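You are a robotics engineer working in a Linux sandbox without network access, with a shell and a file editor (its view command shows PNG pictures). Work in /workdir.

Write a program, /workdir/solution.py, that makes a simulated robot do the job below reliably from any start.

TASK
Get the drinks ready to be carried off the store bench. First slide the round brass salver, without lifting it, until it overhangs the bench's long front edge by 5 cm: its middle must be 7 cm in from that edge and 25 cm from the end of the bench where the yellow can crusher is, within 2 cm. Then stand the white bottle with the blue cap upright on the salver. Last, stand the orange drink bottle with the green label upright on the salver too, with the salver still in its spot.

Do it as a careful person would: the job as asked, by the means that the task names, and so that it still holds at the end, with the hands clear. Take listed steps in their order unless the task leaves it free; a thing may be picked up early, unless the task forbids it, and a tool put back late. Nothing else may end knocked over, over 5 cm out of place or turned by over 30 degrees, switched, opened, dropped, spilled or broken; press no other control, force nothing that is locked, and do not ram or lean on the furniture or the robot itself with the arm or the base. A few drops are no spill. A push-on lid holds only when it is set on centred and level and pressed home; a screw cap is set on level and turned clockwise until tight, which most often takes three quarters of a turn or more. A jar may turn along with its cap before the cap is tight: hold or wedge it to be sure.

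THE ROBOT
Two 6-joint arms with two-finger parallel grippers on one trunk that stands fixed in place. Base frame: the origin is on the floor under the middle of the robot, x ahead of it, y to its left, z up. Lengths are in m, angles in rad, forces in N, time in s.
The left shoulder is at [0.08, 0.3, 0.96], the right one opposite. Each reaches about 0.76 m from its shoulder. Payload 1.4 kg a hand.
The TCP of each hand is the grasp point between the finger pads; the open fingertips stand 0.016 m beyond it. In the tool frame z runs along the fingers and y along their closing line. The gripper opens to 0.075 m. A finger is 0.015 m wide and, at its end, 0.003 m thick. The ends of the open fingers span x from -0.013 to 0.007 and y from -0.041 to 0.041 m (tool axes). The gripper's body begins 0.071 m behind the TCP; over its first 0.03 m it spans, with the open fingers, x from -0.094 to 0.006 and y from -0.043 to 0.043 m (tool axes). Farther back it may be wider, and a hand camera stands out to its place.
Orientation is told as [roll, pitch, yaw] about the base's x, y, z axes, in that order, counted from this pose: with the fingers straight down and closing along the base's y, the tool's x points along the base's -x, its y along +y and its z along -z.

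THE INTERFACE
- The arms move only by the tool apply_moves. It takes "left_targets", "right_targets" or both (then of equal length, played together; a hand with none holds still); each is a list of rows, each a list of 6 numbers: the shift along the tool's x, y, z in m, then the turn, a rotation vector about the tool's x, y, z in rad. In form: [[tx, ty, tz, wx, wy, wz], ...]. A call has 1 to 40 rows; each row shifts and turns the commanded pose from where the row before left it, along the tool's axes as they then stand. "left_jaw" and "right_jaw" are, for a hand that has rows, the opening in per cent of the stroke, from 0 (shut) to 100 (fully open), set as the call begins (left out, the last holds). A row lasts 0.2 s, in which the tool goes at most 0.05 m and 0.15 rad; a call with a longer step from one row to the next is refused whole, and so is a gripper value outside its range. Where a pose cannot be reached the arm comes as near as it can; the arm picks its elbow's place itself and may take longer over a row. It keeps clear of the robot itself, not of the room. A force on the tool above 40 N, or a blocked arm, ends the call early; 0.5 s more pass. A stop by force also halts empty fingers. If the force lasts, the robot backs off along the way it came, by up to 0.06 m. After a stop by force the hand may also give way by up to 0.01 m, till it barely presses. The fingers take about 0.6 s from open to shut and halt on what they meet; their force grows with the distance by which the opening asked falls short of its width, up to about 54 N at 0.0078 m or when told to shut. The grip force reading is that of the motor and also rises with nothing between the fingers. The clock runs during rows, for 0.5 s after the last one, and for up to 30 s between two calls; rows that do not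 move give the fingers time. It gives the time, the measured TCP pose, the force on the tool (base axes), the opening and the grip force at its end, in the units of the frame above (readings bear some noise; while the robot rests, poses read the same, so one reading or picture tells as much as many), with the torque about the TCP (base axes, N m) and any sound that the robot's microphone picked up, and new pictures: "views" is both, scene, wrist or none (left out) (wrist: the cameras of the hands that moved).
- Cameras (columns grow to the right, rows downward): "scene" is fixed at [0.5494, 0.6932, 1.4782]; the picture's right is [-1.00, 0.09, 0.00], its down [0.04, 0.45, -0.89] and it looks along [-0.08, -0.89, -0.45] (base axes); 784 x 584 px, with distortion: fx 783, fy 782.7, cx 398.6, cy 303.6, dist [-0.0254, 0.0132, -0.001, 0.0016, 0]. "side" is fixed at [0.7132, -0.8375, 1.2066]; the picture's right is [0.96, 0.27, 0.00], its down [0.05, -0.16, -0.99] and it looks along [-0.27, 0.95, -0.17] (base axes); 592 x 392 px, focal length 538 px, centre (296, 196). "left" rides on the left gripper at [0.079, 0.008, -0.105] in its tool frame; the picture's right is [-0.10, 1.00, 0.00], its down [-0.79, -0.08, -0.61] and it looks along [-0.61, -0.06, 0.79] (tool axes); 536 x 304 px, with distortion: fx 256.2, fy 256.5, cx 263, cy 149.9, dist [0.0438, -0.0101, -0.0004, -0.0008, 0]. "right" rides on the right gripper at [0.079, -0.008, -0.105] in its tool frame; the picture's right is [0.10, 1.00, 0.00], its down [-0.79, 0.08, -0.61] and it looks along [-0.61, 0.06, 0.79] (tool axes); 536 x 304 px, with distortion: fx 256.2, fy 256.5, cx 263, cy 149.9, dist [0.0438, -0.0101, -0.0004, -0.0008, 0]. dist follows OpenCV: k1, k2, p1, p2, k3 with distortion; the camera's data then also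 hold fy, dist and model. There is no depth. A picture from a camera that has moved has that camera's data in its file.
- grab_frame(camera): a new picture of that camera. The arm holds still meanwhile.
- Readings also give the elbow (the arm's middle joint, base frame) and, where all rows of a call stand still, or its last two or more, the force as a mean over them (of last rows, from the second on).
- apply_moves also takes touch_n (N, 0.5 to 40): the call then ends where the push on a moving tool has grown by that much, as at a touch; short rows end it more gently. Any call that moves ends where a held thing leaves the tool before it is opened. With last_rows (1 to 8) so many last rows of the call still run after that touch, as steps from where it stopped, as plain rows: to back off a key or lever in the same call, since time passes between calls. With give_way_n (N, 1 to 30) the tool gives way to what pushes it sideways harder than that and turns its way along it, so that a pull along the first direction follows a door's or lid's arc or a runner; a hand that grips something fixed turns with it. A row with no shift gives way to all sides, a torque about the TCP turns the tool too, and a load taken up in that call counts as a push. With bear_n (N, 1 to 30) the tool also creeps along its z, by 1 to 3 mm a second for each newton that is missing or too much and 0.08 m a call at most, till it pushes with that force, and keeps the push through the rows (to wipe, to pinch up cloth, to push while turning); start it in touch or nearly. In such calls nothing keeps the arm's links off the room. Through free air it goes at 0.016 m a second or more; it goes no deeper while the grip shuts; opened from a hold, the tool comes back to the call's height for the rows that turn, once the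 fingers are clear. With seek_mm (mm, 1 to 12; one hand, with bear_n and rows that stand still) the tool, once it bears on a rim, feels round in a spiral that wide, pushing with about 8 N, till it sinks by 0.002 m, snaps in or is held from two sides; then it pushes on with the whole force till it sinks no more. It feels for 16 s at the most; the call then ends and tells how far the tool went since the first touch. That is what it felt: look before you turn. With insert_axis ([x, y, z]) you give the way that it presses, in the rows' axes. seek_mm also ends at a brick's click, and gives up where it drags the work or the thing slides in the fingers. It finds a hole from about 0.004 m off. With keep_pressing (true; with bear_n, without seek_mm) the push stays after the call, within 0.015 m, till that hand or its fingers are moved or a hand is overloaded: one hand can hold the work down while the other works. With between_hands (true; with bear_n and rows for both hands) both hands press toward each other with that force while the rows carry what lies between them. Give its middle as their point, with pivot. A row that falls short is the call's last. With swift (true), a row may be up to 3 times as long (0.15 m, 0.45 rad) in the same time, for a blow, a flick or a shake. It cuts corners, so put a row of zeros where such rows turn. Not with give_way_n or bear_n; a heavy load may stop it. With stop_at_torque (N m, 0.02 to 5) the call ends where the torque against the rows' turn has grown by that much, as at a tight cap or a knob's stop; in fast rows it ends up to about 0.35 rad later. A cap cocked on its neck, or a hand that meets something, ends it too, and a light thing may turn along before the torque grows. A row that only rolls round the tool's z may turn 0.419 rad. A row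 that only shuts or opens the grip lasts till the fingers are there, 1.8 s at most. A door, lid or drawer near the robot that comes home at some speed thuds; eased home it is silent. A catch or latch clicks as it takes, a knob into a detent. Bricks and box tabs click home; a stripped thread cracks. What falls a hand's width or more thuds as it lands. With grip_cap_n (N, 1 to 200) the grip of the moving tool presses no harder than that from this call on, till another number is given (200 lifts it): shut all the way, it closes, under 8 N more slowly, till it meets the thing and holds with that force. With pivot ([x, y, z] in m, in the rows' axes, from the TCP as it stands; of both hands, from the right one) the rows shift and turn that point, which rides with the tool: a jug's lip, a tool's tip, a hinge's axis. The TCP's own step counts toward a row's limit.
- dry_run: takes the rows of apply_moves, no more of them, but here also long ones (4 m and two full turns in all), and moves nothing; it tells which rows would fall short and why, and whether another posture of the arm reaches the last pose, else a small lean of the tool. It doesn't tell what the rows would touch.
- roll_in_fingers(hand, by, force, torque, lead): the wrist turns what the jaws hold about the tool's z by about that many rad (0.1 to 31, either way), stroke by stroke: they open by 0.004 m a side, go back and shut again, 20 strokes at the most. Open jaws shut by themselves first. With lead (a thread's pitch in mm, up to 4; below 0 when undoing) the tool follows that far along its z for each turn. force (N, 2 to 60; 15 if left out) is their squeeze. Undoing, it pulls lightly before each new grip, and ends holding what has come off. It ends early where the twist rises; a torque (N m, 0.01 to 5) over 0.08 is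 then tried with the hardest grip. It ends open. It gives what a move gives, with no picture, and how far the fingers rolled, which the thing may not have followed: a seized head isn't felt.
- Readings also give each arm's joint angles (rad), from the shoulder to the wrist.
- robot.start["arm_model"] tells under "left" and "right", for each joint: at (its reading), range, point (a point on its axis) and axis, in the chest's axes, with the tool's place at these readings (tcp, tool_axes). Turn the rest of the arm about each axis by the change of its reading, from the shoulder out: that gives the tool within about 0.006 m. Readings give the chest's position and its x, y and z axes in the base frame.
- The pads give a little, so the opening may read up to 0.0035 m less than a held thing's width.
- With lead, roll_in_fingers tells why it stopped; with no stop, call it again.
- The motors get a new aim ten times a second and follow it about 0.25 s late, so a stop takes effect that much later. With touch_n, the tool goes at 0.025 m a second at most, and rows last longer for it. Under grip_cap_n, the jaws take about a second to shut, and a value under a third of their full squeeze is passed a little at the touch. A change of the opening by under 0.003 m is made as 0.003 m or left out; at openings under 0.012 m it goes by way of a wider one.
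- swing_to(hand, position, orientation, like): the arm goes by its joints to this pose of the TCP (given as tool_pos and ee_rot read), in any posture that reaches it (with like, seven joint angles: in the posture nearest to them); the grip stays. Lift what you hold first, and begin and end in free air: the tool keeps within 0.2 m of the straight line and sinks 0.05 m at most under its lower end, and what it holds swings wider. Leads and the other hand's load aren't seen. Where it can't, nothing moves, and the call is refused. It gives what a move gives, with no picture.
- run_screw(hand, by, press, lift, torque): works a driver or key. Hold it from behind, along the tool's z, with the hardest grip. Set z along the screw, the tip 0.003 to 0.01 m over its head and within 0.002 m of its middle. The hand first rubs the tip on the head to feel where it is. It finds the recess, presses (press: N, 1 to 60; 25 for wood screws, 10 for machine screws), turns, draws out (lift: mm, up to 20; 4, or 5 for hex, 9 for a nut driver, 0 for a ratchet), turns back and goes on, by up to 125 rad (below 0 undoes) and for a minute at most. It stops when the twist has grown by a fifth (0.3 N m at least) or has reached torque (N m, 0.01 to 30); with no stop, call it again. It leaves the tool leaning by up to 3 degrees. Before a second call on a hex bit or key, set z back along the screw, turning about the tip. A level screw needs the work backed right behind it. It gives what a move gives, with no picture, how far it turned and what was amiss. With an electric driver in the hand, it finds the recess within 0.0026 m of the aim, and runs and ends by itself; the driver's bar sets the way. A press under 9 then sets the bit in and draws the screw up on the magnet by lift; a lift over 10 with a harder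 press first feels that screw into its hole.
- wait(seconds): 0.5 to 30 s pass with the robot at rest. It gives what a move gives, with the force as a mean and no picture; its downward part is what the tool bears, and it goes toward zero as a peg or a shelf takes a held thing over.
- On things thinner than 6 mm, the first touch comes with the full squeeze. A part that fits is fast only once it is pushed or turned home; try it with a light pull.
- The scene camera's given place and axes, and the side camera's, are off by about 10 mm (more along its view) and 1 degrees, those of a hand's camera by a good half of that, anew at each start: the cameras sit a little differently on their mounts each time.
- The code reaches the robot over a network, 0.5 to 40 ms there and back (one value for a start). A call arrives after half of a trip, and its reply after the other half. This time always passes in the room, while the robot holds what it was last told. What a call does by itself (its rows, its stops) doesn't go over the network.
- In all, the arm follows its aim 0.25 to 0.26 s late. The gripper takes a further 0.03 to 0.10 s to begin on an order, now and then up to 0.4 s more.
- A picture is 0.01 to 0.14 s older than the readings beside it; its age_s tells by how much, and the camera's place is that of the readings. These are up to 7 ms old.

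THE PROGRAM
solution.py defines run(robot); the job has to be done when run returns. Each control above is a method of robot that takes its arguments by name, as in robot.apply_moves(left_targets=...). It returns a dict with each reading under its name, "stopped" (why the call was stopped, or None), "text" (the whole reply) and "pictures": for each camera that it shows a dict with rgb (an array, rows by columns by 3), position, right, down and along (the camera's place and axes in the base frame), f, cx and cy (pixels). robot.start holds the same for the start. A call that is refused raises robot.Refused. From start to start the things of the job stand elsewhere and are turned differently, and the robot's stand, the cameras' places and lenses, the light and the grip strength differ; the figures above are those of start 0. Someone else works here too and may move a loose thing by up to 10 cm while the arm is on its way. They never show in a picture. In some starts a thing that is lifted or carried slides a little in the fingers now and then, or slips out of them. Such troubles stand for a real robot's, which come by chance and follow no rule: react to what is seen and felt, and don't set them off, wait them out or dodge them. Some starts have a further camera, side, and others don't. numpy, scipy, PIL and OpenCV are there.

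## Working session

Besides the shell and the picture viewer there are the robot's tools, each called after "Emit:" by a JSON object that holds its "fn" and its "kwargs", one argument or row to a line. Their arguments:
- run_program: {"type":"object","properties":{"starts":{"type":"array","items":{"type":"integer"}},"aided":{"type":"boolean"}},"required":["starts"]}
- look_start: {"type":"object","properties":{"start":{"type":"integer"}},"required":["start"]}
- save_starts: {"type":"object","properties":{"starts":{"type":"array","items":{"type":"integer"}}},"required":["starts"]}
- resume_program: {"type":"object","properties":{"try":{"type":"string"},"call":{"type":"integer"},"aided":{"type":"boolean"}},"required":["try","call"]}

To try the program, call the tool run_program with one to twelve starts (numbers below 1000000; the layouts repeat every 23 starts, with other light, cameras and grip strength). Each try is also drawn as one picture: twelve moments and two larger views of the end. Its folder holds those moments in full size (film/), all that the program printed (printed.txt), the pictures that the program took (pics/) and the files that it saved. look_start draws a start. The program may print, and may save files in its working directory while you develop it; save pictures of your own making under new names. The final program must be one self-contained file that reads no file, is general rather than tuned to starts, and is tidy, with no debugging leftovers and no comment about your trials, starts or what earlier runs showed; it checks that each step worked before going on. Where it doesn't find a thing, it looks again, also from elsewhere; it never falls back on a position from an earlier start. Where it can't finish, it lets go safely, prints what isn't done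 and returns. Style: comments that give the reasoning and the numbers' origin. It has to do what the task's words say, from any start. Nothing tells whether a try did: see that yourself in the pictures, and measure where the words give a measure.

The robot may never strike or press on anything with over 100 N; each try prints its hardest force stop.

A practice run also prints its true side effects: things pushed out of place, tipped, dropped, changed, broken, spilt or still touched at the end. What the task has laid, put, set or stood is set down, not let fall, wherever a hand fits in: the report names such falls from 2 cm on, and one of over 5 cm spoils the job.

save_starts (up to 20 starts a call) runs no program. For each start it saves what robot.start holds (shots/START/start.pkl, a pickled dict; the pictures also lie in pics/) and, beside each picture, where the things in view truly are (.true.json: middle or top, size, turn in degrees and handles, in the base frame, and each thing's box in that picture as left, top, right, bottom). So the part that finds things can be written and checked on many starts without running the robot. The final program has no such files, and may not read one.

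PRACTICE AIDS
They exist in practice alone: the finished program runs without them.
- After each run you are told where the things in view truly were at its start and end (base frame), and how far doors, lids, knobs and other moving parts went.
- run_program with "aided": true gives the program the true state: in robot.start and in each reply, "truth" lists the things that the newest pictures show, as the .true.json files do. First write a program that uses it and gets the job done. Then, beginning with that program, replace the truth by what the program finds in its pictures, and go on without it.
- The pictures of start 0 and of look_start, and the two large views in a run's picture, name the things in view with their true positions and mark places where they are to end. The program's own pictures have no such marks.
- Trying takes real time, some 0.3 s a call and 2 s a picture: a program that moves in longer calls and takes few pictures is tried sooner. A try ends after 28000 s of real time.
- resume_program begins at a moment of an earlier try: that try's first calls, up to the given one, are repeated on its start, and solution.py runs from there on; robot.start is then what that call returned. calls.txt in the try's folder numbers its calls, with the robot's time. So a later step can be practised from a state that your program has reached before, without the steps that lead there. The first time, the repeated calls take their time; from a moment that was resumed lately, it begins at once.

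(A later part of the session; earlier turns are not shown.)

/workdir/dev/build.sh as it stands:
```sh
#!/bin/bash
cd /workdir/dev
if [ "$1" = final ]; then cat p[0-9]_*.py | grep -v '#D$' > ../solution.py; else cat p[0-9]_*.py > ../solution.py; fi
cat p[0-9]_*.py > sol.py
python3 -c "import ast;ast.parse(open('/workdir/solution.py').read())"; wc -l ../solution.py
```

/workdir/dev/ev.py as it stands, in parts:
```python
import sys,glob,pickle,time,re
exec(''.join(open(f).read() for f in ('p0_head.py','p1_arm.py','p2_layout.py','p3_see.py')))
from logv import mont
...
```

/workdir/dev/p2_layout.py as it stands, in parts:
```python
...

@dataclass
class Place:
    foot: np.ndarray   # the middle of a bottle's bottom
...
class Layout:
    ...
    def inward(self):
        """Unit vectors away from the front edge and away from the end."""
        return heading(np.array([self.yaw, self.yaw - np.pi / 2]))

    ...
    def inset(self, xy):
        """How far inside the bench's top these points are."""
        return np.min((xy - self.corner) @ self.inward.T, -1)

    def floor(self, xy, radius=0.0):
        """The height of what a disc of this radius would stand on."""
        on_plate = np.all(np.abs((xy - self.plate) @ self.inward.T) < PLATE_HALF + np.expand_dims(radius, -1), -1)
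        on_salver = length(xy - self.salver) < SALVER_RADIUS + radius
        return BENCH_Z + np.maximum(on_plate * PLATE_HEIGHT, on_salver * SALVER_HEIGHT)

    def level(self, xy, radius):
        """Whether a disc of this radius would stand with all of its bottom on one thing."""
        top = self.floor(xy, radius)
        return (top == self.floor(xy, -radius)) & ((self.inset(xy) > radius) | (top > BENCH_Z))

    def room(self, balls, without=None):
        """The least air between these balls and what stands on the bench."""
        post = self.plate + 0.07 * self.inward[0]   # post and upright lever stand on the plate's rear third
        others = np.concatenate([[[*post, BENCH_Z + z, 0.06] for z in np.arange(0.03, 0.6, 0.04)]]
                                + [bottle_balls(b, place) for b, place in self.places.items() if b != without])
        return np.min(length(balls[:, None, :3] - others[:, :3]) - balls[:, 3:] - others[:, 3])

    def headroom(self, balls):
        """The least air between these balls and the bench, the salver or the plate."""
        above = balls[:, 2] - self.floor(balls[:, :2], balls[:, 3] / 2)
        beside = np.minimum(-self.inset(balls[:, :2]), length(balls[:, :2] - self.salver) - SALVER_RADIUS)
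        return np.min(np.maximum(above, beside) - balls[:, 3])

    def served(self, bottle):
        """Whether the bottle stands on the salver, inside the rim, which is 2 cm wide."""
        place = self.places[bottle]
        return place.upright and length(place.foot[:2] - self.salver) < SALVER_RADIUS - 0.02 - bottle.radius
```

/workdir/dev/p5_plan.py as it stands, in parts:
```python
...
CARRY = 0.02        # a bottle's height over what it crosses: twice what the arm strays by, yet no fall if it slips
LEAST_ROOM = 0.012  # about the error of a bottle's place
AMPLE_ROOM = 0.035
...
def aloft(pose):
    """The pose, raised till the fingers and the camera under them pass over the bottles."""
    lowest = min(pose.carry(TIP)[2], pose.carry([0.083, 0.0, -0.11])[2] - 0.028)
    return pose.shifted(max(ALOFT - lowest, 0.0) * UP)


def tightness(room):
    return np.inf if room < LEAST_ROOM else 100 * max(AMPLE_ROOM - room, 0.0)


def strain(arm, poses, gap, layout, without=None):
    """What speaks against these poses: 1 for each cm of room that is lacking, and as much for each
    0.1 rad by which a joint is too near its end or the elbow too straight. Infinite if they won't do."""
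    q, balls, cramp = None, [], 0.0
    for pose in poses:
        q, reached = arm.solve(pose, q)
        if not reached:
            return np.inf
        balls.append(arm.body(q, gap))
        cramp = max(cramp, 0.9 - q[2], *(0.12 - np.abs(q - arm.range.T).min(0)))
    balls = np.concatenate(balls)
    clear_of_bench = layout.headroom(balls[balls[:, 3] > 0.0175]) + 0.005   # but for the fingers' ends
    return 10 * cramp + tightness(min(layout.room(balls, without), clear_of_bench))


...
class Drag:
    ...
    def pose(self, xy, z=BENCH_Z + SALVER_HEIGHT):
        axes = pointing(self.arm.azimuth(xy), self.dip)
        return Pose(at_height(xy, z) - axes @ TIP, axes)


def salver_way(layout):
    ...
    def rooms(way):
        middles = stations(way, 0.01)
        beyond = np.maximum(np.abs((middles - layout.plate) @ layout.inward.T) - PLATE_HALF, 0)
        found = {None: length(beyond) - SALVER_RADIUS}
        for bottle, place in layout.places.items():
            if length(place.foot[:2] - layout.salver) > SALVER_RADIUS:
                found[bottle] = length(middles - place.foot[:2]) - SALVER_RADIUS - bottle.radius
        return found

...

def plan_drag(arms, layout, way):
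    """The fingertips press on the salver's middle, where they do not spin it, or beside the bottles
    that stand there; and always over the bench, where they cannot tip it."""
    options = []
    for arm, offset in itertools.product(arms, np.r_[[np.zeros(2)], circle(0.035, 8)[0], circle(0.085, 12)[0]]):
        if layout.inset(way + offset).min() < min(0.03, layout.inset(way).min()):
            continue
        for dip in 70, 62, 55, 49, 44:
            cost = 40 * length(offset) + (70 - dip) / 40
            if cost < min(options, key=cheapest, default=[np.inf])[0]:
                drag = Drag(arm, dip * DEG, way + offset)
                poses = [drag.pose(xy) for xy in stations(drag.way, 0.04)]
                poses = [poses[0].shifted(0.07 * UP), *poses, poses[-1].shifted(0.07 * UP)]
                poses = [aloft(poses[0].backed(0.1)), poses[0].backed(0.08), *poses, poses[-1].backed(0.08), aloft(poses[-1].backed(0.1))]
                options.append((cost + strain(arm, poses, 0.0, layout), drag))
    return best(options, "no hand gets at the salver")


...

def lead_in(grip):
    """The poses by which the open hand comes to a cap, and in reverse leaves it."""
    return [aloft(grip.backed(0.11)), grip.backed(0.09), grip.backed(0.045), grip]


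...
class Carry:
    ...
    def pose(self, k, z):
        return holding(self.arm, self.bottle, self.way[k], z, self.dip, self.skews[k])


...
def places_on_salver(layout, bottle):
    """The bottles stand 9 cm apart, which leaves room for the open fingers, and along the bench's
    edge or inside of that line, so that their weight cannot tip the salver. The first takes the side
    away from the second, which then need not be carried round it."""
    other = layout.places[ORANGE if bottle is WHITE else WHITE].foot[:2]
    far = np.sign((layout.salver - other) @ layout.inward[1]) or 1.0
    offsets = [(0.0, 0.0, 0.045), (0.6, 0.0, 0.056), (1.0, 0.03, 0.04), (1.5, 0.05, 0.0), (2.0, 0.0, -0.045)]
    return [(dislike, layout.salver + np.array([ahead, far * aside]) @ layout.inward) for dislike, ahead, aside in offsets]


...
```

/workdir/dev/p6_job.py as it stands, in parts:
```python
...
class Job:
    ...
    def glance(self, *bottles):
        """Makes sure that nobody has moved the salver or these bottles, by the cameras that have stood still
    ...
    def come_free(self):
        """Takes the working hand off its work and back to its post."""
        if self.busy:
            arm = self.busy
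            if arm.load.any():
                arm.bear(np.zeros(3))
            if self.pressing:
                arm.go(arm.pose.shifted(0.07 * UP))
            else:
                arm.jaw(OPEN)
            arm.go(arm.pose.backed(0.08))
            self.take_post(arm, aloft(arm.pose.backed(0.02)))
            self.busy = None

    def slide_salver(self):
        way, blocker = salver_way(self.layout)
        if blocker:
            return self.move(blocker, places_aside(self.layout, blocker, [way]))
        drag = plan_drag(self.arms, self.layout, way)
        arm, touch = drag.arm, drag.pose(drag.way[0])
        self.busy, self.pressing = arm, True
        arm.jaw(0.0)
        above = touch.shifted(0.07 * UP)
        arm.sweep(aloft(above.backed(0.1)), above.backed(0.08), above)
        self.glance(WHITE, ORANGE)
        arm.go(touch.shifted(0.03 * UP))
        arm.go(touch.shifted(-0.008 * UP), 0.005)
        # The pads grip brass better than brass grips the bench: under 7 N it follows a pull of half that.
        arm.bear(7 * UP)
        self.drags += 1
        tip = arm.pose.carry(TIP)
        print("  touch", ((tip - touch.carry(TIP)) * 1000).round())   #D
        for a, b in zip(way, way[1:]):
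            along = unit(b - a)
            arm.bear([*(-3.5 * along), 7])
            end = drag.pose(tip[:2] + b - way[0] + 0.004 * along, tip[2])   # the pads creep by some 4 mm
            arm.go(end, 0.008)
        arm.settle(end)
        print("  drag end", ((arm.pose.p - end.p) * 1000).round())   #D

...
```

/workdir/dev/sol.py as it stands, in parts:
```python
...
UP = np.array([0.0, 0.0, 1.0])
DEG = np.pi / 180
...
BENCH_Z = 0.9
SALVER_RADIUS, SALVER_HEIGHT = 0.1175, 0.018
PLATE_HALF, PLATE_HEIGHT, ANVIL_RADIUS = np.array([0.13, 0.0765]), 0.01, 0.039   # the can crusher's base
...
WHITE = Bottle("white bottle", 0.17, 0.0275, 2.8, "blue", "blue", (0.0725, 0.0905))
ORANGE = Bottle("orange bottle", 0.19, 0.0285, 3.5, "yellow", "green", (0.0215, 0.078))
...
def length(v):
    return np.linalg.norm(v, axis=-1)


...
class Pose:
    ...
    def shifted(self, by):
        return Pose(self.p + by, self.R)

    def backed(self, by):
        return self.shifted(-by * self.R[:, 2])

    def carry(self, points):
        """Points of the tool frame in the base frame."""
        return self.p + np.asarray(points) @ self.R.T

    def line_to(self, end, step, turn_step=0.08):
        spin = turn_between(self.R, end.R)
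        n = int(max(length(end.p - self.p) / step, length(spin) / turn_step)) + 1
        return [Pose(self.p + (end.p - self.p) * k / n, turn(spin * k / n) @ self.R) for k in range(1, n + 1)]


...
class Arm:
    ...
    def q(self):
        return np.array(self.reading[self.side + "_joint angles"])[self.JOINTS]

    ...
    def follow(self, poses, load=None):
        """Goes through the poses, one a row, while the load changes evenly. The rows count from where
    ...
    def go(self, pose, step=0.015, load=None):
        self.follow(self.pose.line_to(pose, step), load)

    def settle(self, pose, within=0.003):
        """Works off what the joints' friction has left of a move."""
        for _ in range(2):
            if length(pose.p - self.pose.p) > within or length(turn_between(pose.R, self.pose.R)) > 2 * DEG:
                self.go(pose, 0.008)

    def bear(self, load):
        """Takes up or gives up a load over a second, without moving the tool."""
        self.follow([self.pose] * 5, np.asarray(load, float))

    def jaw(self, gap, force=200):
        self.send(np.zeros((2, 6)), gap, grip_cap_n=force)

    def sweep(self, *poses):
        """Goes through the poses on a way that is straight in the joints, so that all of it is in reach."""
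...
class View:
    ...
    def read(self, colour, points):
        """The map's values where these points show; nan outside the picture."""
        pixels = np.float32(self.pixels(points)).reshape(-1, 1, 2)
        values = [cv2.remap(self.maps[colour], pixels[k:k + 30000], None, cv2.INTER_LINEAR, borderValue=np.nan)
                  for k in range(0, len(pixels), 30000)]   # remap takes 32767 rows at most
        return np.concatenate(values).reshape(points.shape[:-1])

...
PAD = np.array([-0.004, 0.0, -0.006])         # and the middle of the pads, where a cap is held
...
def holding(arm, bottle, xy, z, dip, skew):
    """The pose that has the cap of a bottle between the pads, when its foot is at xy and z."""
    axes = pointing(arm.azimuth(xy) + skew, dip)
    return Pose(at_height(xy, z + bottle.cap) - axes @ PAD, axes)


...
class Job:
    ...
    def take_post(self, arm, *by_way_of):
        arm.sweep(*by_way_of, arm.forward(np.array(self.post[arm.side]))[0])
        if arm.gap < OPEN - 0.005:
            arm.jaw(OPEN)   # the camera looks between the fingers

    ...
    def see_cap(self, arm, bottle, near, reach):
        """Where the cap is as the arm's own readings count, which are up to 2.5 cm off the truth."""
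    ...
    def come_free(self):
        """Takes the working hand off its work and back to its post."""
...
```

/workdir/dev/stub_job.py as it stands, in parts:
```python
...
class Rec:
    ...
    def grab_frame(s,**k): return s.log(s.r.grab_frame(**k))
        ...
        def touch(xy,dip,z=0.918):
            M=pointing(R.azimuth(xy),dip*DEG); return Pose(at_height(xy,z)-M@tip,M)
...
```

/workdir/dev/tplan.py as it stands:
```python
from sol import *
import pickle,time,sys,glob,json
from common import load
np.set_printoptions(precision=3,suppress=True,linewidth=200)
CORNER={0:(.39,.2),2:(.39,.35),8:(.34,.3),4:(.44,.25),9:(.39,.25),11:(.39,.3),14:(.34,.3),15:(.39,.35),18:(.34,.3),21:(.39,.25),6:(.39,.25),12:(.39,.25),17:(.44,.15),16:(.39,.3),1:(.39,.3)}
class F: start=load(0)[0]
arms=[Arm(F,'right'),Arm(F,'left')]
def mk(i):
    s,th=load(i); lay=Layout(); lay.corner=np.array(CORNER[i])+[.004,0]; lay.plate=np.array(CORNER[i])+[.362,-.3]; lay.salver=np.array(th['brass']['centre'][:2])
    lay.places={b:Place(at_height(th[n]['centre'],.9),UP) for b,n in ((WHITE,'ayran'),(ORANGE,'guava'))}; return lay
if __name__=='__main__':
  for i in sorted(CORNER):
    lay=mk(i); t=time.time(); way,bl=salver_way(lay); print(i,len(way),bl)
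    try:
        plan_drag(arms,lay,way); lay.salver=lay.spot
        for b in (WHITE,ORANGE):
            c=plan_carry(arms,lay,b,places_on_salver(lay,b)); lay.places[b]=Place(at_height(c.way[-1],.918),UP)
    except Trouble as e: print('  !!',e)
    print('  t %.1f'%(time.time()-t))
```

```bash
cd /workdir/dev && python3 - <<'E'
s=open('p2_layout.py').read()
a=s.index('        above = balls'); b=s.index('    def served')
s=s[:a]+'''        xy, z = balls[:, :2], balls[:, 2] - BENCH_Z
        slabs = (-self.inset(xy), 0.0), (self.off_salver(xy), SALVER_HEIGHT), (self.off_plate(xy), PLATE_HEIGHT)
        return np.min([np.hypot(np.maximum(beside, 0), np.maximum(z - top, 0)) for beside, top in slabs] - balls[:, 3])

'''+s[b:]
a=s.index('    def floor'); b=s.index('    def level')
s=s[:a]+'''    def off_salver(self, xy):
        return length(xy - self.salver) - SALVER_RADIUS

    def off_plate(self, xy):
        beyond = np.abs((xy - self.plate) @ self.inward.T) - PLATE_HALF
        return length(np.maximum(beyond, 0)) + np.minimum(beyond.max(-1), 0)

    def floor(self, xy, radius=0.0):
        """The height of what a disc of this radius would stand on."""
        return BENCH_Z + np.maximum(PLATE_HEIGHT * (self.off_plate(xy) < radius),
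                                    SALVER_HEIGHT * (self.off_salver(xy) < radius))

'''+s[b:]
s=s.replace("length(place.foot[:2] - self.salver) < SALVER_RADIUS - 0.02 - bottle.radius","self.off_salver(place.foot[:2]) < -0.02 - bottle.radius")
open('p2_layout.py','w').write(s)
s=open('p5_plan.py').read()
s=s.replace("0.9 - q[2]","0.75 - q[2]")
a=s.index('        beyond = np.maximum(np.abs((middles'); b=s.index('def plan_drag')
s=s[:a]+'''        found = {None: layout.off_plate(middles)}
        for bottle, place in layout.places.items():
            if layout.off_salver(place.foot[:2]) > 0:
                found[bottle] = length(middles - place.foot[:2]) - SALVER_RADIUS - bottle.radius
        return found

    ways = [np.array([layout.salver, layout.spot])]
    if abs(aside) > 0.04 and abs(ahead) > 0.015:
        ways += [np.array([layout.salver, layout.spot - share * aside * layout.inward[1], layout.spot])
                 for share in (0.4, 0.7, 1.0)]
    way = max(ways, key=lambda way: min(0.015, *map(np.min, rooms(way).values())))
    blockers = [bottle for bottle, room in rooms(way).items() if bottle and room.min() < min(0.004, room[0])]
    return way, blockers[0] if blockers else None


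'''+s[b:]
s=s.replace('''                poses = [poses[0].shifted(0.07 * UP), *poses, poses[-1].shifted(0.07 * UP)]
                poses = [aloft(poses[0].backed(0.1)), poses[0].backed(0.08), *poses, poses[-1].backed(0.08), aloft(poses[-1].backed(0.1))]
''','''                poses += lead_in(poses[-1].shifted(HOVER * UP)) + lead_in(poses[0].shifted(HOVER * UP))
''')
s=s.replace("LEAST_ROOM = 0.012 ","HOVER = 0.04        # the fingertips' height before they press: more than the readings' error\nLEAST_ROOM = 0.012 ")
a=s.index('def lead_in'); b=s.index('@dataclass\nclass Carry')
lead=s[a:b].replace("the open hand comes to a cap","a hand comes to its work").replace("grip","pose"); s=s[:a]+s[b:]
s=s.replace("def tightness",lead+"def tightness")
s=s.replace("(0.0, 0.0, 0.045), (0.6, 0.0, 0.056), (1.0, 0.03, 0.04), (1.5, 0.05, 0.0), (2.0, 0.0, -0.045)","(0.0, 0.0, 0.048), (4.0, 0.0, 0.058), (4.0, 0.035, 0.04), (5.0, 0.055, 0.0), (6.0, 0.0, -0.048)")
open('p5_plan.py','w').write(s)
s=open('p6_job.py').read()
s=s.replace('''        above = touch.shifted(0.07 * UP)
        arm.sweep(aloft(above.backed(0.1)), above.backed(0.08), above)
        self.glance(WHITE, ORANGE)
        arm.go(touch.shifted(0.03 * UP))
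''','''        arm.sweep(*lead_in(touch.shifted(HOVER * UP)))
        self.glance(WHITE, ORANGE)
''').replace("arm.go(arm.pose.shifted(0.07 * UP))","arm.go(arm.pose.shifted(HOVER * UP))")
open('p6_job.py','w').write(s)
E
./build.sh; python3 tplan.py | awk '/^[0-9]/{printf "\n%s %s:",$1,$2} /plan/{printf " %s %s %s |",$3,$4,$6} /!!/{printf $0}'
```

```text
1047 ../solution.py

0 2: 1.0 right 55 | 0.5 left 20 | 1.7 left -8 |
1 2: 1.9 right 49 | 0.4 left 20 | 1.0 left 20 |
2 2: 1.3 left 49 | 0.4 left 20 | 2.0 left -8 |
4 2: 1.9 right 49 | 0.5 left 20 | 1.6 left 0 |
6 2: 1.5 right 49 | 0.5 left 20 | 0.8 left 20 |
8 2: 1.4 right 49 | 2.7 left 20 | 0.8 left 20 |
9 2: 1.3 right 49 | 0.5 left 20 | 0.8 left 20 |
11 2: 1.9 right 49 | 0.7 left 20 | 0.9 left 20 |
12 2: 1.3 right 49 | 0.5 left 20 | 1.5 left 0 |
14 2: 1.5 right 49 | 0.3 left 20 | 0.8 left 20 |
15 2: 1.9 left 49 | 0.5 left 20 | 2.0 left -8 |
16 2: 1.9 right 49 | 0.4 left 20 | 0.9 left 20 |
17 2: 1.6 right 49 | 0.5 left 20 | 2.8 left -8 |
18 2: 1.5 right 49 | 0.4 left 20 | 0.8 left 20 |
21 2: 1.3 right 49 | 0.4 left 20 | 1.5 left 0 |
```

Emit:
{"fn": "run_program", "kwargs": {
  "starts": [0,4,17,21]
}}

```text
start 0: the program ran to its end; ended at 208 s after 117 calls; force stops 0; side effects: ayran tipped; dull tray on the floor; ayran on the floor; picture: runs/009_start0/film.png
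truly, at the start (base frame, m): brass salver middle [0.514, -0.256, 0.909], turned 177.0 degrees; ayran bottle middle [0.515, 0.15, 0.985], turned -146.0 degrees; guava drink bottle middle [0.741, 0.045, 0.995], turned 37.0 degrees
truly, at the end (base frame, m): brass salver middle [0.297, -0.085, 0.009], turned 154.0 degrees; store bench top [0.67, -0.85, 0.9], turned 90.0 degrees; ayran bottle middle [0.189, -0.389, 0.028], turned -99.0 degrees; guava drink bottle middle [0.741, 0.045, 0.995], turned 37.0 degrees
truly, parts that move: can crusher lever turns from 0 (shut) to 88 (open) degrees: -0 at the start, -0 to -0 on the way, -0 at the end
[0.359 0.308]
   white bottle [0.519 0.157 0.9  ] 1.02
   orange bottle [0.749 0.055 0.9  ] 2.05
STEP sliding the salver to its spot 80 14
  plan cost 1.3 right dip 49 [0. 0.] [ 0.479 -0.04   0.468 -0.038  0.468 -0.038]
  glance 8 1.33/1.14; 3 0.66/0.63; 0 1.48/1.48;
  touch [ 4.  2. -4.]
  drag end [ 2.  1. -0.]
  shares [0.6 0.7 0.6 0.7 0.9 0.8 0.4 0.4 0.6 0.  1.  0.7] yaw -0.4
SURVEY salver [ 0.47  -0.036] off [-3.  5.] corner [0.404 0.209] plate [0.356 0.303]
   white bottle [0.524 0.151 0.9  ] 1.03
   orange bottle [0.749 0.051 0.9  ] 2.16
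STEP standing the white bottle on the salver 108 14
  plan cost 0.5 left dip 20 [0. 0.] [ 0.524  0.151  0.496  0.034  0.469 -0.084]
  glance 8 1.34/1.21; 3 0.60/0.59; 3 1.34/1.34;
  glance 8 1.27/1.21; 2 0.61/0.61; 3 1.33/1.33;
  cap [-5. -0. -6.] in hand [ 9. -1. 87.] 0.96 0.81
  cap [ 1. -1. -0.] in hand [-11.  -3.  47.] 0.90 0.86
  cap [ 6. -2. -0.] in hand [-1. -1.  6.] 0.73 0.71
  gap 0.0266
  leg 0.92 [ 1. -1. -4.] 0.0256
   end [-0.  1. -2.] 0.0256
  leg 0.9380000000000001 [-1.  0. -0.] 0.0256
   end [-3.  0. 12.] 0.0256
  down 2 [ 3. -2.  3.] 0.0256
  shares [0.6 0.6 0.6 0.7 0.9 0.8 0.8 0.  0.  0.  0.5 0.5] yaw 0.8
SURVEY salver [ 0.466 -0.037] off [185.   6.] corner [0.208 0.206] plate [0.541 0.312]
   white bottle [ 0.466 -0.087  0.918] 1.1
   orange bottle [0.747 0.044 0.9  ] 1.92
STEP sliding the salver to its spot 108 152
  plan cost 3.0 left dip 44 [0. 0.] [ 0.441 -0.012  0.257 -0.018  0.257 -0.018]
  glance 0 1.27/1.27; 0 0.64/0.64; 4 1.22/1.19;
  touch [ 4. -5. -2.]
  drag end [-2.  1. -0.]
  shares [0.2 0.3 0.2 0.7 0.9 0.8 0.9 0.8 0.8 0.  1.  0.8] yaw 0.4
  shares [0.2 0.1 0.1 0.7 0.9 0.8 0.9 0.8 0.8 0.  1.  0.8] yaw 0.5
  shares [0.1 0.2 0.2 0.7 0.9 0.8 0.9 0.8 0.8 0.  1.  0.8] yaw 0.5
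  survey: the salver, the can crusher and the bench's edges are not all in sight
  shares [0.2 0.2 0.2 0.7 0.9 0.7 0.9 0.8 0.6 0.  1.  0. ] yaw 0.2
  shares [0.1 0.1 0.1 0.7 0.9 0.7 0.9 0.8 0.6 0.  0.9 0.5] yaw 0.4
  shares [0.1 0.3 0.2 0.7 0.9 0.7 0.9 0.8 0.6 0.  1.  0. ] yaw 0.2
  survey: the salver, the can crusher and the bench's edges are not all in sight
  shares [0.2 0.1 0.  0.7 0.9 0.  0.9 0.8 0.  0.  1.  0. ] yaw 0.5
  shares [0.2 0.3 0.  0.7 0.9 0.  0.9 0.8 0.  0.  1.  0. ] yaw 0.4
  shares [0.2 0.1 0.  0.1 0.  0.  0.2 0.  0.  0.  0.1 0. ] yaw 0.3
  survey: the salver, the can crusher and the bench's edges are not all in sight
Not done: the salver, the can crusher and the bench's edges are not all in sight

start 4: the program ran to its end; ended at 104 s after 62 calls; force stops 0; side effects: ayran tipped; ayran was dropped, not set down; ayran bottle was let fall 8 cm into its place; picture: runs/009_start4/film.png
truly, at the start (base frame, m): brass salver middle [0.558, -0.136, 0.909], turned 11.0 degrees; ayran bottle middle [0.53, 0.216, 0.985], turned 6.0 degrees; guava drink bottle middle [0.736, 0.077, 0.995], turned -9.0 degrees
truly, at the end (base frame, m): brass salver middle [0.518, -0.007, 0.909], turned 4.0 degrees; store bench top [0.72, -0.8, 0.9], turned 90.0 degrees; ayran bottle middle [0.535, 0.237, 0.928], turned -3.0 degrees; guava drink bottle middle [0.736, 0.077, 0.995], turned -9.0 degrees
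truly, parts that move: can crusher lever turns from 0 (shut) to 88 (open) degrees: -0 at the start, -0 to -0 on the way, -0 at the end
  shares [0.9 0.9 0.8 0.8 0.7 0.7 0.7 1.  0.8 0.7 1.  0.8] yaw 0.9
SURVEY salver [ 0.567 -0.137] off [  45. -130.] corner [0.448 0.242] plate [0.357 0.297]
   white bottle [0.534 0.205 0.9  ] 1.56
   orange bottle [0.742 0.077 0.9  ] 2.23
STEP sliding the salver to its spot 9 15
  plan cost 1.9 right dip 49 [0. 0.] [ 0.532 -0.137  0.487 -0.007  0.487 -0.007]
  glance 8 1.32/1.22; 0 1.16/1.16; 2 1.40/1.40;
  touch [ 5.  1. -4.]
  drag end [4. 3. 2.]
  shares [0.8 0.8 0.8 0.9 0.7 0.8 0.5 0.7 0.7 0.6 1.  0.8] yaw 0.6
SURVEY salver [ 0.521 -0.009] off [ 2. -3.] corner [0.446 0.244] plate [0.356 0.297]
   white bottle [0.532 0.209 0.9  ] 1.6
   orange bottle [0.739 0.076 0.9  ] 2.29
STEP standing the white bottle on the salver 49 15
  plan cost 0.5 left dip 20 [0. 0.] [ 0.532  0.209  0.527  0.076  0.522 -0.057]
  glance 4 1.75/1.64; 1 1.04/1.04; 2 1.56/1.54;
  glance 4 1.76/1.64; 2 1.01/1.01; 2 1.56/1.54;
  cap [0. 7. 4.] in hand [-2.  9. 87.] 0.96 0.90
  cap [-4.  2. -1.] in hand [-8.  2. 40.] 0.84 0.86
  cap [ 4. -2. -1.] in hand [ 1. -1.  4.] 0.80 0.86
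  gap 0.0281
  leg 0.92 [ 0. -0. -3.] 0.0281
   end [-2.  2.  5.] 0.0281
  leg 0.9380000000000001 [-1. -0.  0.] 0.0281
While standing the white bottle on the salver, the left arm was stopped: stopped in row 9 (left hand): the held thing left the tool; the commanded pose is now the measured one.
  shares [0.8 0.8 0.8 0.9 0.7 0.8 0.5 0.8 0.7 0.6 0.9 0.7] yaw 0.6
SURVEY salver [ 0.521 -0.007] off [ 3. -5.] corner [0.446 0.247] plate [0.356 0.298]
   white bottle [0.471 0.178 0.9  ] 0.16
  survey: the white bottle is not seen standing on the bench
  shares [0.9 0.8 0.9 0.9 0.8 0.9 0.8 0.7 0.9 0.8 0.8 0.4] yaw 0.6
SURVEY salver [ 0.518 -0.005] off [ 3. -5.] corner [0.442 0.249] plate [0.356 0.298]
   white bottle [0.447 0.177 0.9  ] 0.62
  survey: the white bottle is not seen standing on the bench
  shares [0.1 0.9 0.  0.4 0.7 0.  0.3 0.8 0.  0.8 0.8 0. ] yaw 0.4
SURVEY salver [ 0.524 -0.003] off [ 2. -4.] corner [0.45  0.251] plate [0.358 0.299]
   white bottle [0.456 0.186 0.9  ] 0.27
  survey: the white bottle is not seen standing on the bench
Not done: the white bottle is not seen standing on the bench

start 17: the program ran to its end; ended at 185 s after 112 calls; force stops 0; side effects: none; picture: runs/009_start17/film.png
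truly, at the start (base frame, m): brass salver middle [0.56, -0.148, 0.909], turned -7.0 degrees; ayran bottle middle [0.476, 0.075, 0.985], turned 92.0 degrees; guava drink bottle middle [0.771, 0.112, 0.995], turned 34.0 degrees; store bench door 1 middle [0.483, -0.12, 0.483], turned to 0.0 degrees (shut 0.0, open 88.0)
truly, at the end (base frame, m): brass salver middle [0.51, -0.098, 0.909], turned 1.0 degrees; ayran bottle middle [0.515, -0.141, 1.003], turned 76.0 degrees; guava drink bottle middle [0.512, -0.051, 1.013], turned 12.0 degrees
truly, parts that move: store bench door 1 turns from 0 (shut) to 88 (open) degrees: 0 at the start, 0 to 0 on the way, 0 at the end; can crusher lever turns from 0 (shut) to 88 (open) degrees: -0 at the start, -0 to -0 on the way, -0 at the end
 salver to its spot 35 15
  plan cost 1.9 right dip 49 [0. 0.] [ 0.543 -0.12   0.498 -0.072  0.498 -0.072]
  glance 5 1.00/0.95; 3 0.50/0.48; 0 1.58/1.58;
  touch [6. 2. 0.]
  drag end [-1.  3.  0.]
  shares [0.9 0.5 0.7 0.8 0.9 0.7 0.3 0.7 0.7 0.7 1.  0.6] yaw 0.7
SURVEY salver [ 0.528 -0.091] off [6. 4.] corner [0.449 0.155] plate [0.359 0.301]
   white bottle [0.483 0.076 0.9  ] 1.91
   orange bottle [0.78 0.12 0.9 ] 2.55
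STEP sliding the salver to its spot 68 15
  plan cost 1.3 right dip 49 [0. 0.] [ 0.528 -0.091  0.522 -0.095  0.522 -0.095]
  glance 5 1.23/1.20; 2 0.52/0.52; 1 1.66/1.66;
  touch [ 6. -2.  1.]
  drag end [ 1.  1. -1.]
  shares [0.9 0.4 0.7 0.9 0.8 0.7 0.4 0.7 0.7 0.7 1.  0.6] yaw 0.6
SURVEY salver [ 0.514 -0.094] off [-2.  1.] corner [0.444 0.154] plate [0.358 0.301]
   white bottle [0.478 0.075 0.9  ] 1.91
   orange bottle [0.773 0.119 0.9  ] 2.54
STEP standing the white bottle on the salver 97 15
  plan cost 0.5 left dip 20 [0. 0.] [ 0.478  0.075  0.497 -0.034  0.515 -0.142]
  glance 4 1.70/1.63; 2 1.44/1.44; 3 1.75/1.75;
  glance 4 1.69/1.62; 2 1.44/1.44; 3 1.75/1.75;
  cap [-6. -7. 26.] in hand [-22.  -5.  80.] 0.97 0.79
  cap [ 5. -4. -2.] in hand [-4. -3. 51.] 0.93 0.80
  cap [-4.  3. -5.] in hand [ 4.  0. -3.] 0.94 0.83
  gap 0.0246
  leg 0.9380000000000001 [ 1. -0.  1.] 0.0246
   end [3. 3. 7.] 0.0246
  down 2 [-2. -2.  5.] 0.0246
  shares [0.8 0.6 0.7 0.9 0.7 0.7 0.3 0.6 0.6 0.9 1.  0.8] yaw 0.7
SURVEY salver [ 0.52  -0.092] off [-1.  2.] corner [0.448 0.155] plate [0.36  0.301]
   white bottle [ 0.524 -0.138  0.918] 1.74
   orange bottle [0.781 0.121 0.9  ] 2.54
STEP standing the orange bottle on the salver 97 139
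  plan cost 4.2 left dip -15 [0. 0.] [ 0.781  0.121  0.65   0.038  0.52  -0.044]
  glance 5 1.52/1.44; 5 1.29/1.29; 5 1.76/1.74;
  glance 8 1.51/1.44; 5 1.29/1.29; 5 1.75/1.72;
  cap [-21. -12.  33.] in hand [-28. -16.  75.] 0.96 0.80
  cap [ 0.  3. -3.] in hand [ 2.  2. 48.] 0.98 0.80
  cap [ 1.  3. -4.] in hand [ 5.  4. -3.] 0.98 0.80
  gap 0.0269
  leg 0.92 [  1.  -2. -11.] 0.0269
   end [  5.  -1. -17.] 0.0269
  leg 0.9380000000000001 [-2.  0.  1.] 0.0267
   end [ 1. -1.  3.] 0.0267
  down 13 [-2.  1.  0.] 0.0267
  shares [0.8 0.6 0.6 0.8 0.7 0.7 0.3 0.7 0.7 0.9 1.  0.9] yaw 0.6
SURVEY salver [ 0.524 -0.092] off [0. 1.] corner [0.451 0.156] plate [0.36  0.301]
   white bottle [ 0.526 -0.138  0.918] 1.77
   orange bottle [ 0.522 -0.047  0.918] 1.86
Done: the salver is in its spot with both bottles upright on it.

start 21: the program ran to its end; ended at 168 s after 109 calls; force stops 0; side effects: none; picture: runs/009_start21/film.png
truly, at the start (base frame, m): brass salver middle [0.499, -0.067, 0.909], turned 86.0 degrees; store bench top [0.67, -0.8, 0.9], turned 90.0 degrees; ayran bottle middle [0.441, 0.189, 0.985], turned 158.0 degrees; guava drink bottle middle [0.741, 0.162, 0.995], turned -180.0 degrees
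truly, at the end (base frame, m): brass salver middle [0.464, 0.002, 0.909], turned 90.0 degrees; store bench top [0.67, -0.8, 0.9], turned 90.0 degrees; ayran bottle middle [0.471, -0.044, 1.003], turned 137.0 degrees; guava drink bottle middle [0.46, 0.054, 1.013], turned 158.0 degrees
truly, parts that move: can crusher lever turns from 0 (shut) to 88 (open) degrees: -0 at the start, -0 to -0 on the way, -0 at the end
; 3 1.21/1.20;
  touch [6. 4. 1.]
  drag end [3. 2. 1.]
  shares [0.6 0.6 0.8 0.9 0.8 0.9 0.5 0.6 0.7 0.6 1.  0.7] yaw -0.1
SURVEY salver [0.484 0.012] off [10.  1.] corner [0.405 0.261] plate [0.362 0.304]
   white bottle [0.452 0.196 0.9  ] 1.26
   orange bottle [0.762 0.172 0.9  ] 1.91
STEP sliding the salver to its spot 46 15
  plan cost 1.3 left dip 49 [0. 0.] [0.484 0.012 0.474 0.011 0.474 0.011]
  glance 8 1.50/1.39; 125 0.00/0.00; 2 1.42/1.37;
  touch [10. -9. 13.]
  drag end [ 0. -1. -1.]
  shares [0.6 0.6 0.7 0.9 0.9 0.8 0.5 0.6 0.7 0.6 1.  0.8] yaw -0.0
SURVEY salver [0.477 0.01 ] off [4. 0.] corner [0.403 0.26 ] plate [0.362 0.304]
   white bottle [0.451 0.196 0.9  ] 1.3
   orange bottle [0.758 0.171 0.9  ] 2.0
STEP standing the white bottle on the salver 46 77
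  plan cost 0.4 left dip 20 [0. 0.] [ 0.451  0.196  0.464  0.079  0.477 -0.038]
  glance 4 1.58/1.52; 3 0.82/0.82; 2 1.39/1.39;
  glance 4 1.58/1.52; 3 0.81/0.81; 2 1.38/1.38;
  cap [-10. -13.  24.] in hand [-18. -15.  75.] 0.96 0.84
  cap [-2.  1. -3.] in hand [-6. -0. 44.] 0.94 0.85
  cap [ 2.  1. -2.] in hand [4. 2. 3.] 0.93 0.87
  gap 0.0254
  leg 0.92 [-0. -0. -1.] 0.0254
   end [-2.  2.  0.] 0.0254
  leg 0.9380000000000001 [1. 0. 2.] 0.0254
   end [-0. -0.  4.] 0.0254
  down 1 [ 2. -3.  3.] 0.0254
  shares [0.6 0.7 0.7 0.9 0.9 0.9 0.5 0.6 0.7 0.6 1.  0.9] yaw -0.1
SURVEY salver [0.461 0.005] off [-1.  2.] corner [0.392 0.253] plate [0.358 0.301]
   white bottle [ 0.467 -0.044  0.918] 1.66
   orange bottle [0.741 0.163 0.9  ] 2.01
STEP standing the orange bottle on the salver 46 119
  plan cost 1.4 left dip 0 [0. 0.] [0.741 0.163 0.601 0.108 0.461 0.053]
  glance 5 1.62/1.54; 2 1.04/1.04; 1 1.48/1.48;
  glance 5 1.62/1.55; 2 1.04/1.04; 0 1.36/1.36;
  cap [-11.  -5.  27.] in hand [-18.  -6.  76.] 0.91 0.80
  cap [ 4.  0. -0.] in hand [-3.  1. 49.] 0.95 0.77
  cap [-2.  0. -4.] in hand [ 5.  1. -1.] 0.98 0.81
  cap [-1.  0.  1.] in hand [-8.  1. -1.] 0.97 0.82
  cap [ 0. -0.  1.] in hand [-3.  0. -1.] 0.98 0.82
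  gap 0.0264
  leg 0.92 [-0. -1. -0.] 0.0264
   end [  6.  -1. -16.] 0.0264
  leg 0.9380000000000001 [-1. -0.  5.] 0.0262
   end [ 1.  0. -2.] 0.0262
  down 6 [-2. -0. -0.] 0.0262
  shares [0.6 0.6 0.6 0.9 0.9 0.9 0.5 0.7 0.7 0.5 1.  0.7] yaw -0.0
SURVEY salver [0.463 0.005] off [-0.  2.] corner [0.393 0.253] plate [0.358 0.301]
   white bottle [ 0.468 -0.043  0.918] 1.61
   orange bottle [0.461 0.053 0.918] 1.49
Done: the salver is in its spot with both bottles upright on it.
```

View /workdir/runs/009_start4/film.png

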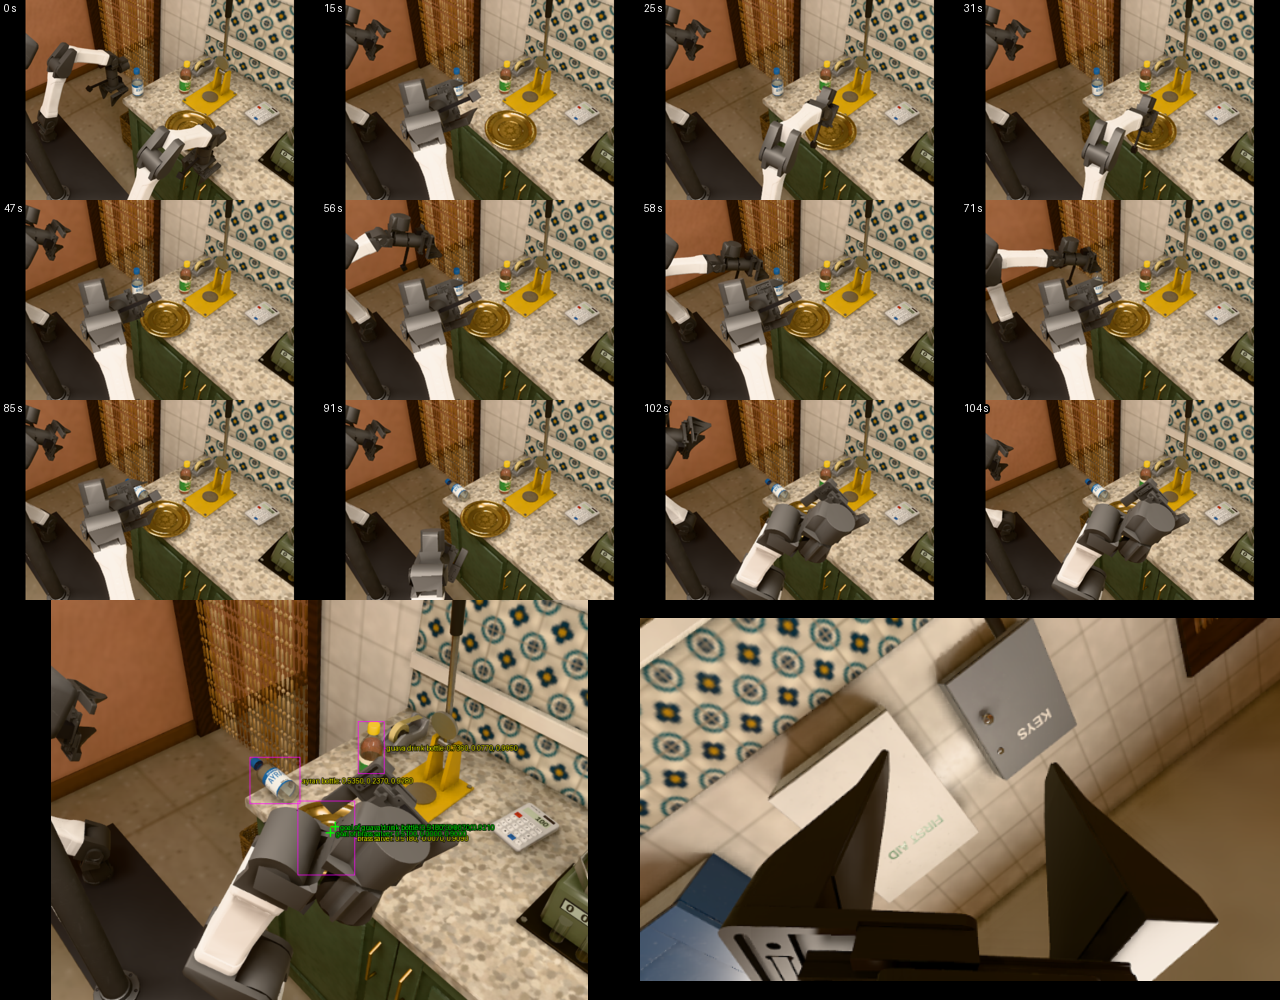

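```bash
cd /workdir/runs/009_start4; sed -n 36,50p calls.txt | cut -c1-200; ls pics | head -8; cat pics/$(ls pics | grep json | tail -1); echo; grep -E "SURVEY|shares" ../009_start0/printed.txt | head -12; du -sh /workdir/runs; df -h /workdir | tail -1
```

```text
36 61.3 s grab_frame
37 65.5 s apply_moves
38 66.9 s apply_moves
39 68.4 s apply_moves
40 69.8 s apply_moves
41 70.7 s apply_moves
42 71.4 s apply_moves
43 72.5 s apply_moves
44 73.6 s apply_moves
45 74.3 s apply_moves
46 76.8 s apply_moves
47 78.2 s apply_moves
48 79.9 s apply_moves
49 84.8 s apply_moves
50 84.8 s grab_frame
000_left.json
000_left.png
000_right.json
000_right.png
000_scene.json
000_scene.png
000_side.json
000_side.png
{"position": [0.1715, -0.3339, 1.3362], "right": [-0.2871, 0.7902, 0.5416], "down": [-0.3282, -0.6123, 0.7193], "along": [0.8999, 0.0286, 0.4351], "f": 256.2, "cx": 263.0, "cy": 149.9, "fy": 256.5, "dist": [0.0438, -0.0101, -0.0004, -0.0008, 0], "model": "radial", "age_s": 0.033}
  shares [0.7 0.7 0.6 0.8 0.9 0.8 0.8 0.8 0.8 0.  1.  0.6] yaw 0.5
SURVEY salver [ 0.522 -0.247] off [  50. -204.] corner [0.4   0.207] plate [0.356 0.3  ]
  shares [0.6 0.8 0.6 0.7 0.8 0.7 0.6 0.8 0.8 0.  1.  0.6] yaw 0.5
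SURVEY salver [ 0.513 -0.122] off [ 40. -80.] corner [0.4   0.208] plate [0.357 0.301]
  shares [0.5 0.8 0.6 0.7 0.9 0.8 0.5 0.5 0.7 0.  1.  0.6] yaw 0.5
SURVEY salver [ 0.479 -0.04 ] off [10. -1.] corner [0.396 0.211] plate [0.359 0.308]
  shares [0.6 0.7 0.6 0.7 0.9 0.8 0.4 0.4 0.6 0.  1.  0.7] yaw -0.4
SURVEY salver [ 0.47  -0.036] off [-3.  5.] corner [0.404 0.209] plate [0.356 0.303]
  shares [0.6 0.6 0.6 0.7 0.9 0.8 0.8 0.  0.  0.  0.5 0.5] yaw 0.8
SURVEY salver [ 0.466 -0.037] off [185.   6.] corner [0.208 0.206] plate [0.541 0.312]
  shares [0.2 0.3 0.2 0.7 0.9 0.8 0.9 0.8 0.8 0.  1.  0.8] yaw 0.4
  shares [0.2 0.1 0.1 0.7 0.9 0.8 0.9 0.8 0.8 0.  1.  0.8] yaw 0.5
1005M	/workdir/runs
/dev/vda        252G  2.6G   79G   4% /
```

```bash
cd /workdir/dev && cp ../solution.py sol_v1.py && cat > exp3.py <<'E'


def run(robot):
    np.set_printoptions(precision=3, suppress=True, linewidth=200)
    job=Job(robot); R,L=job.arms
    for arm in job.arms:
        back = Pose(np.r_[0.27, arm.pose.p[1], BENCH_Z], arm.pose.R)
        arm.follow(arm.pose.line_to(back, 0.03) + back.line_to(back.shifted([-0.02, 0, 0.1]), 0.03)); job.take_post(arm)
    def tr(n):
        for c in ('right','scene','left'):
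            t=[t for t in robot.grab_frame(camera=c)['truth'] if t['name'].startswith(n)]
            if t: return t[0]
    for b,n,h in ((WHITE,'ayran',0.085),(WHITE,'ayran',0.146)):
      done=0
      for attempt in range(3):
        t=tr(n); xy=np.array(t['centre'][:2])
        if t['tilt']>20: print('toppled'); return
        g=holding(L,b,xy,0.9,25*DEG,0); job.busy=L; job.pressing=False
        L.sweep(*lead_in(g)[:2]); cap=job.see_cap(L,b,g.carry(PAD),0.04)
        g=Pose(cap-g.R@PAD-(b.cap-h)*UP,g.R); L.go(g.backed(0.06)); L.settle(g.backed(0.06)); L.go(g,0.008); L.settle(g)
        L.jaw(0,10); L.jaw(0); t0=tr(n); p0=L.pose; print('GRIP',h,L.gap,t0['centre'],t0['tilt'],L.reading['time'])
        try:
            L.bear(-b.weight*UP); L.go(p0.shifted(0.035*UP),0.006)
            while done<8:
                t=tr(n); print(' ',L.reading['time'],((np.array(t['centre'])-t0['centre']-L.pose.p+p0.p)*1000).round(),t['tilt'],L.gap,end=';')
                done+=1; L.go(p0.shifted([0,-0.08*(done%2),0.035]),0.01)
            L.go(p0,0.006)
        except Trouble as e:
            t=tr(n); print('\n',e,L.reading['time'],L.gap,L.reading['left_gripper_force'],L.pose.p-p0.p,t['centre'],t['tilt'])
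        job.come_free(); t=tr(n); print('\n after',t['centre'],t['tilt'])
        if done>=8: break
E
cat sol.py exp3.py | grep -v '"  cap"' > ../solution.py
```

```text
(no output)
```

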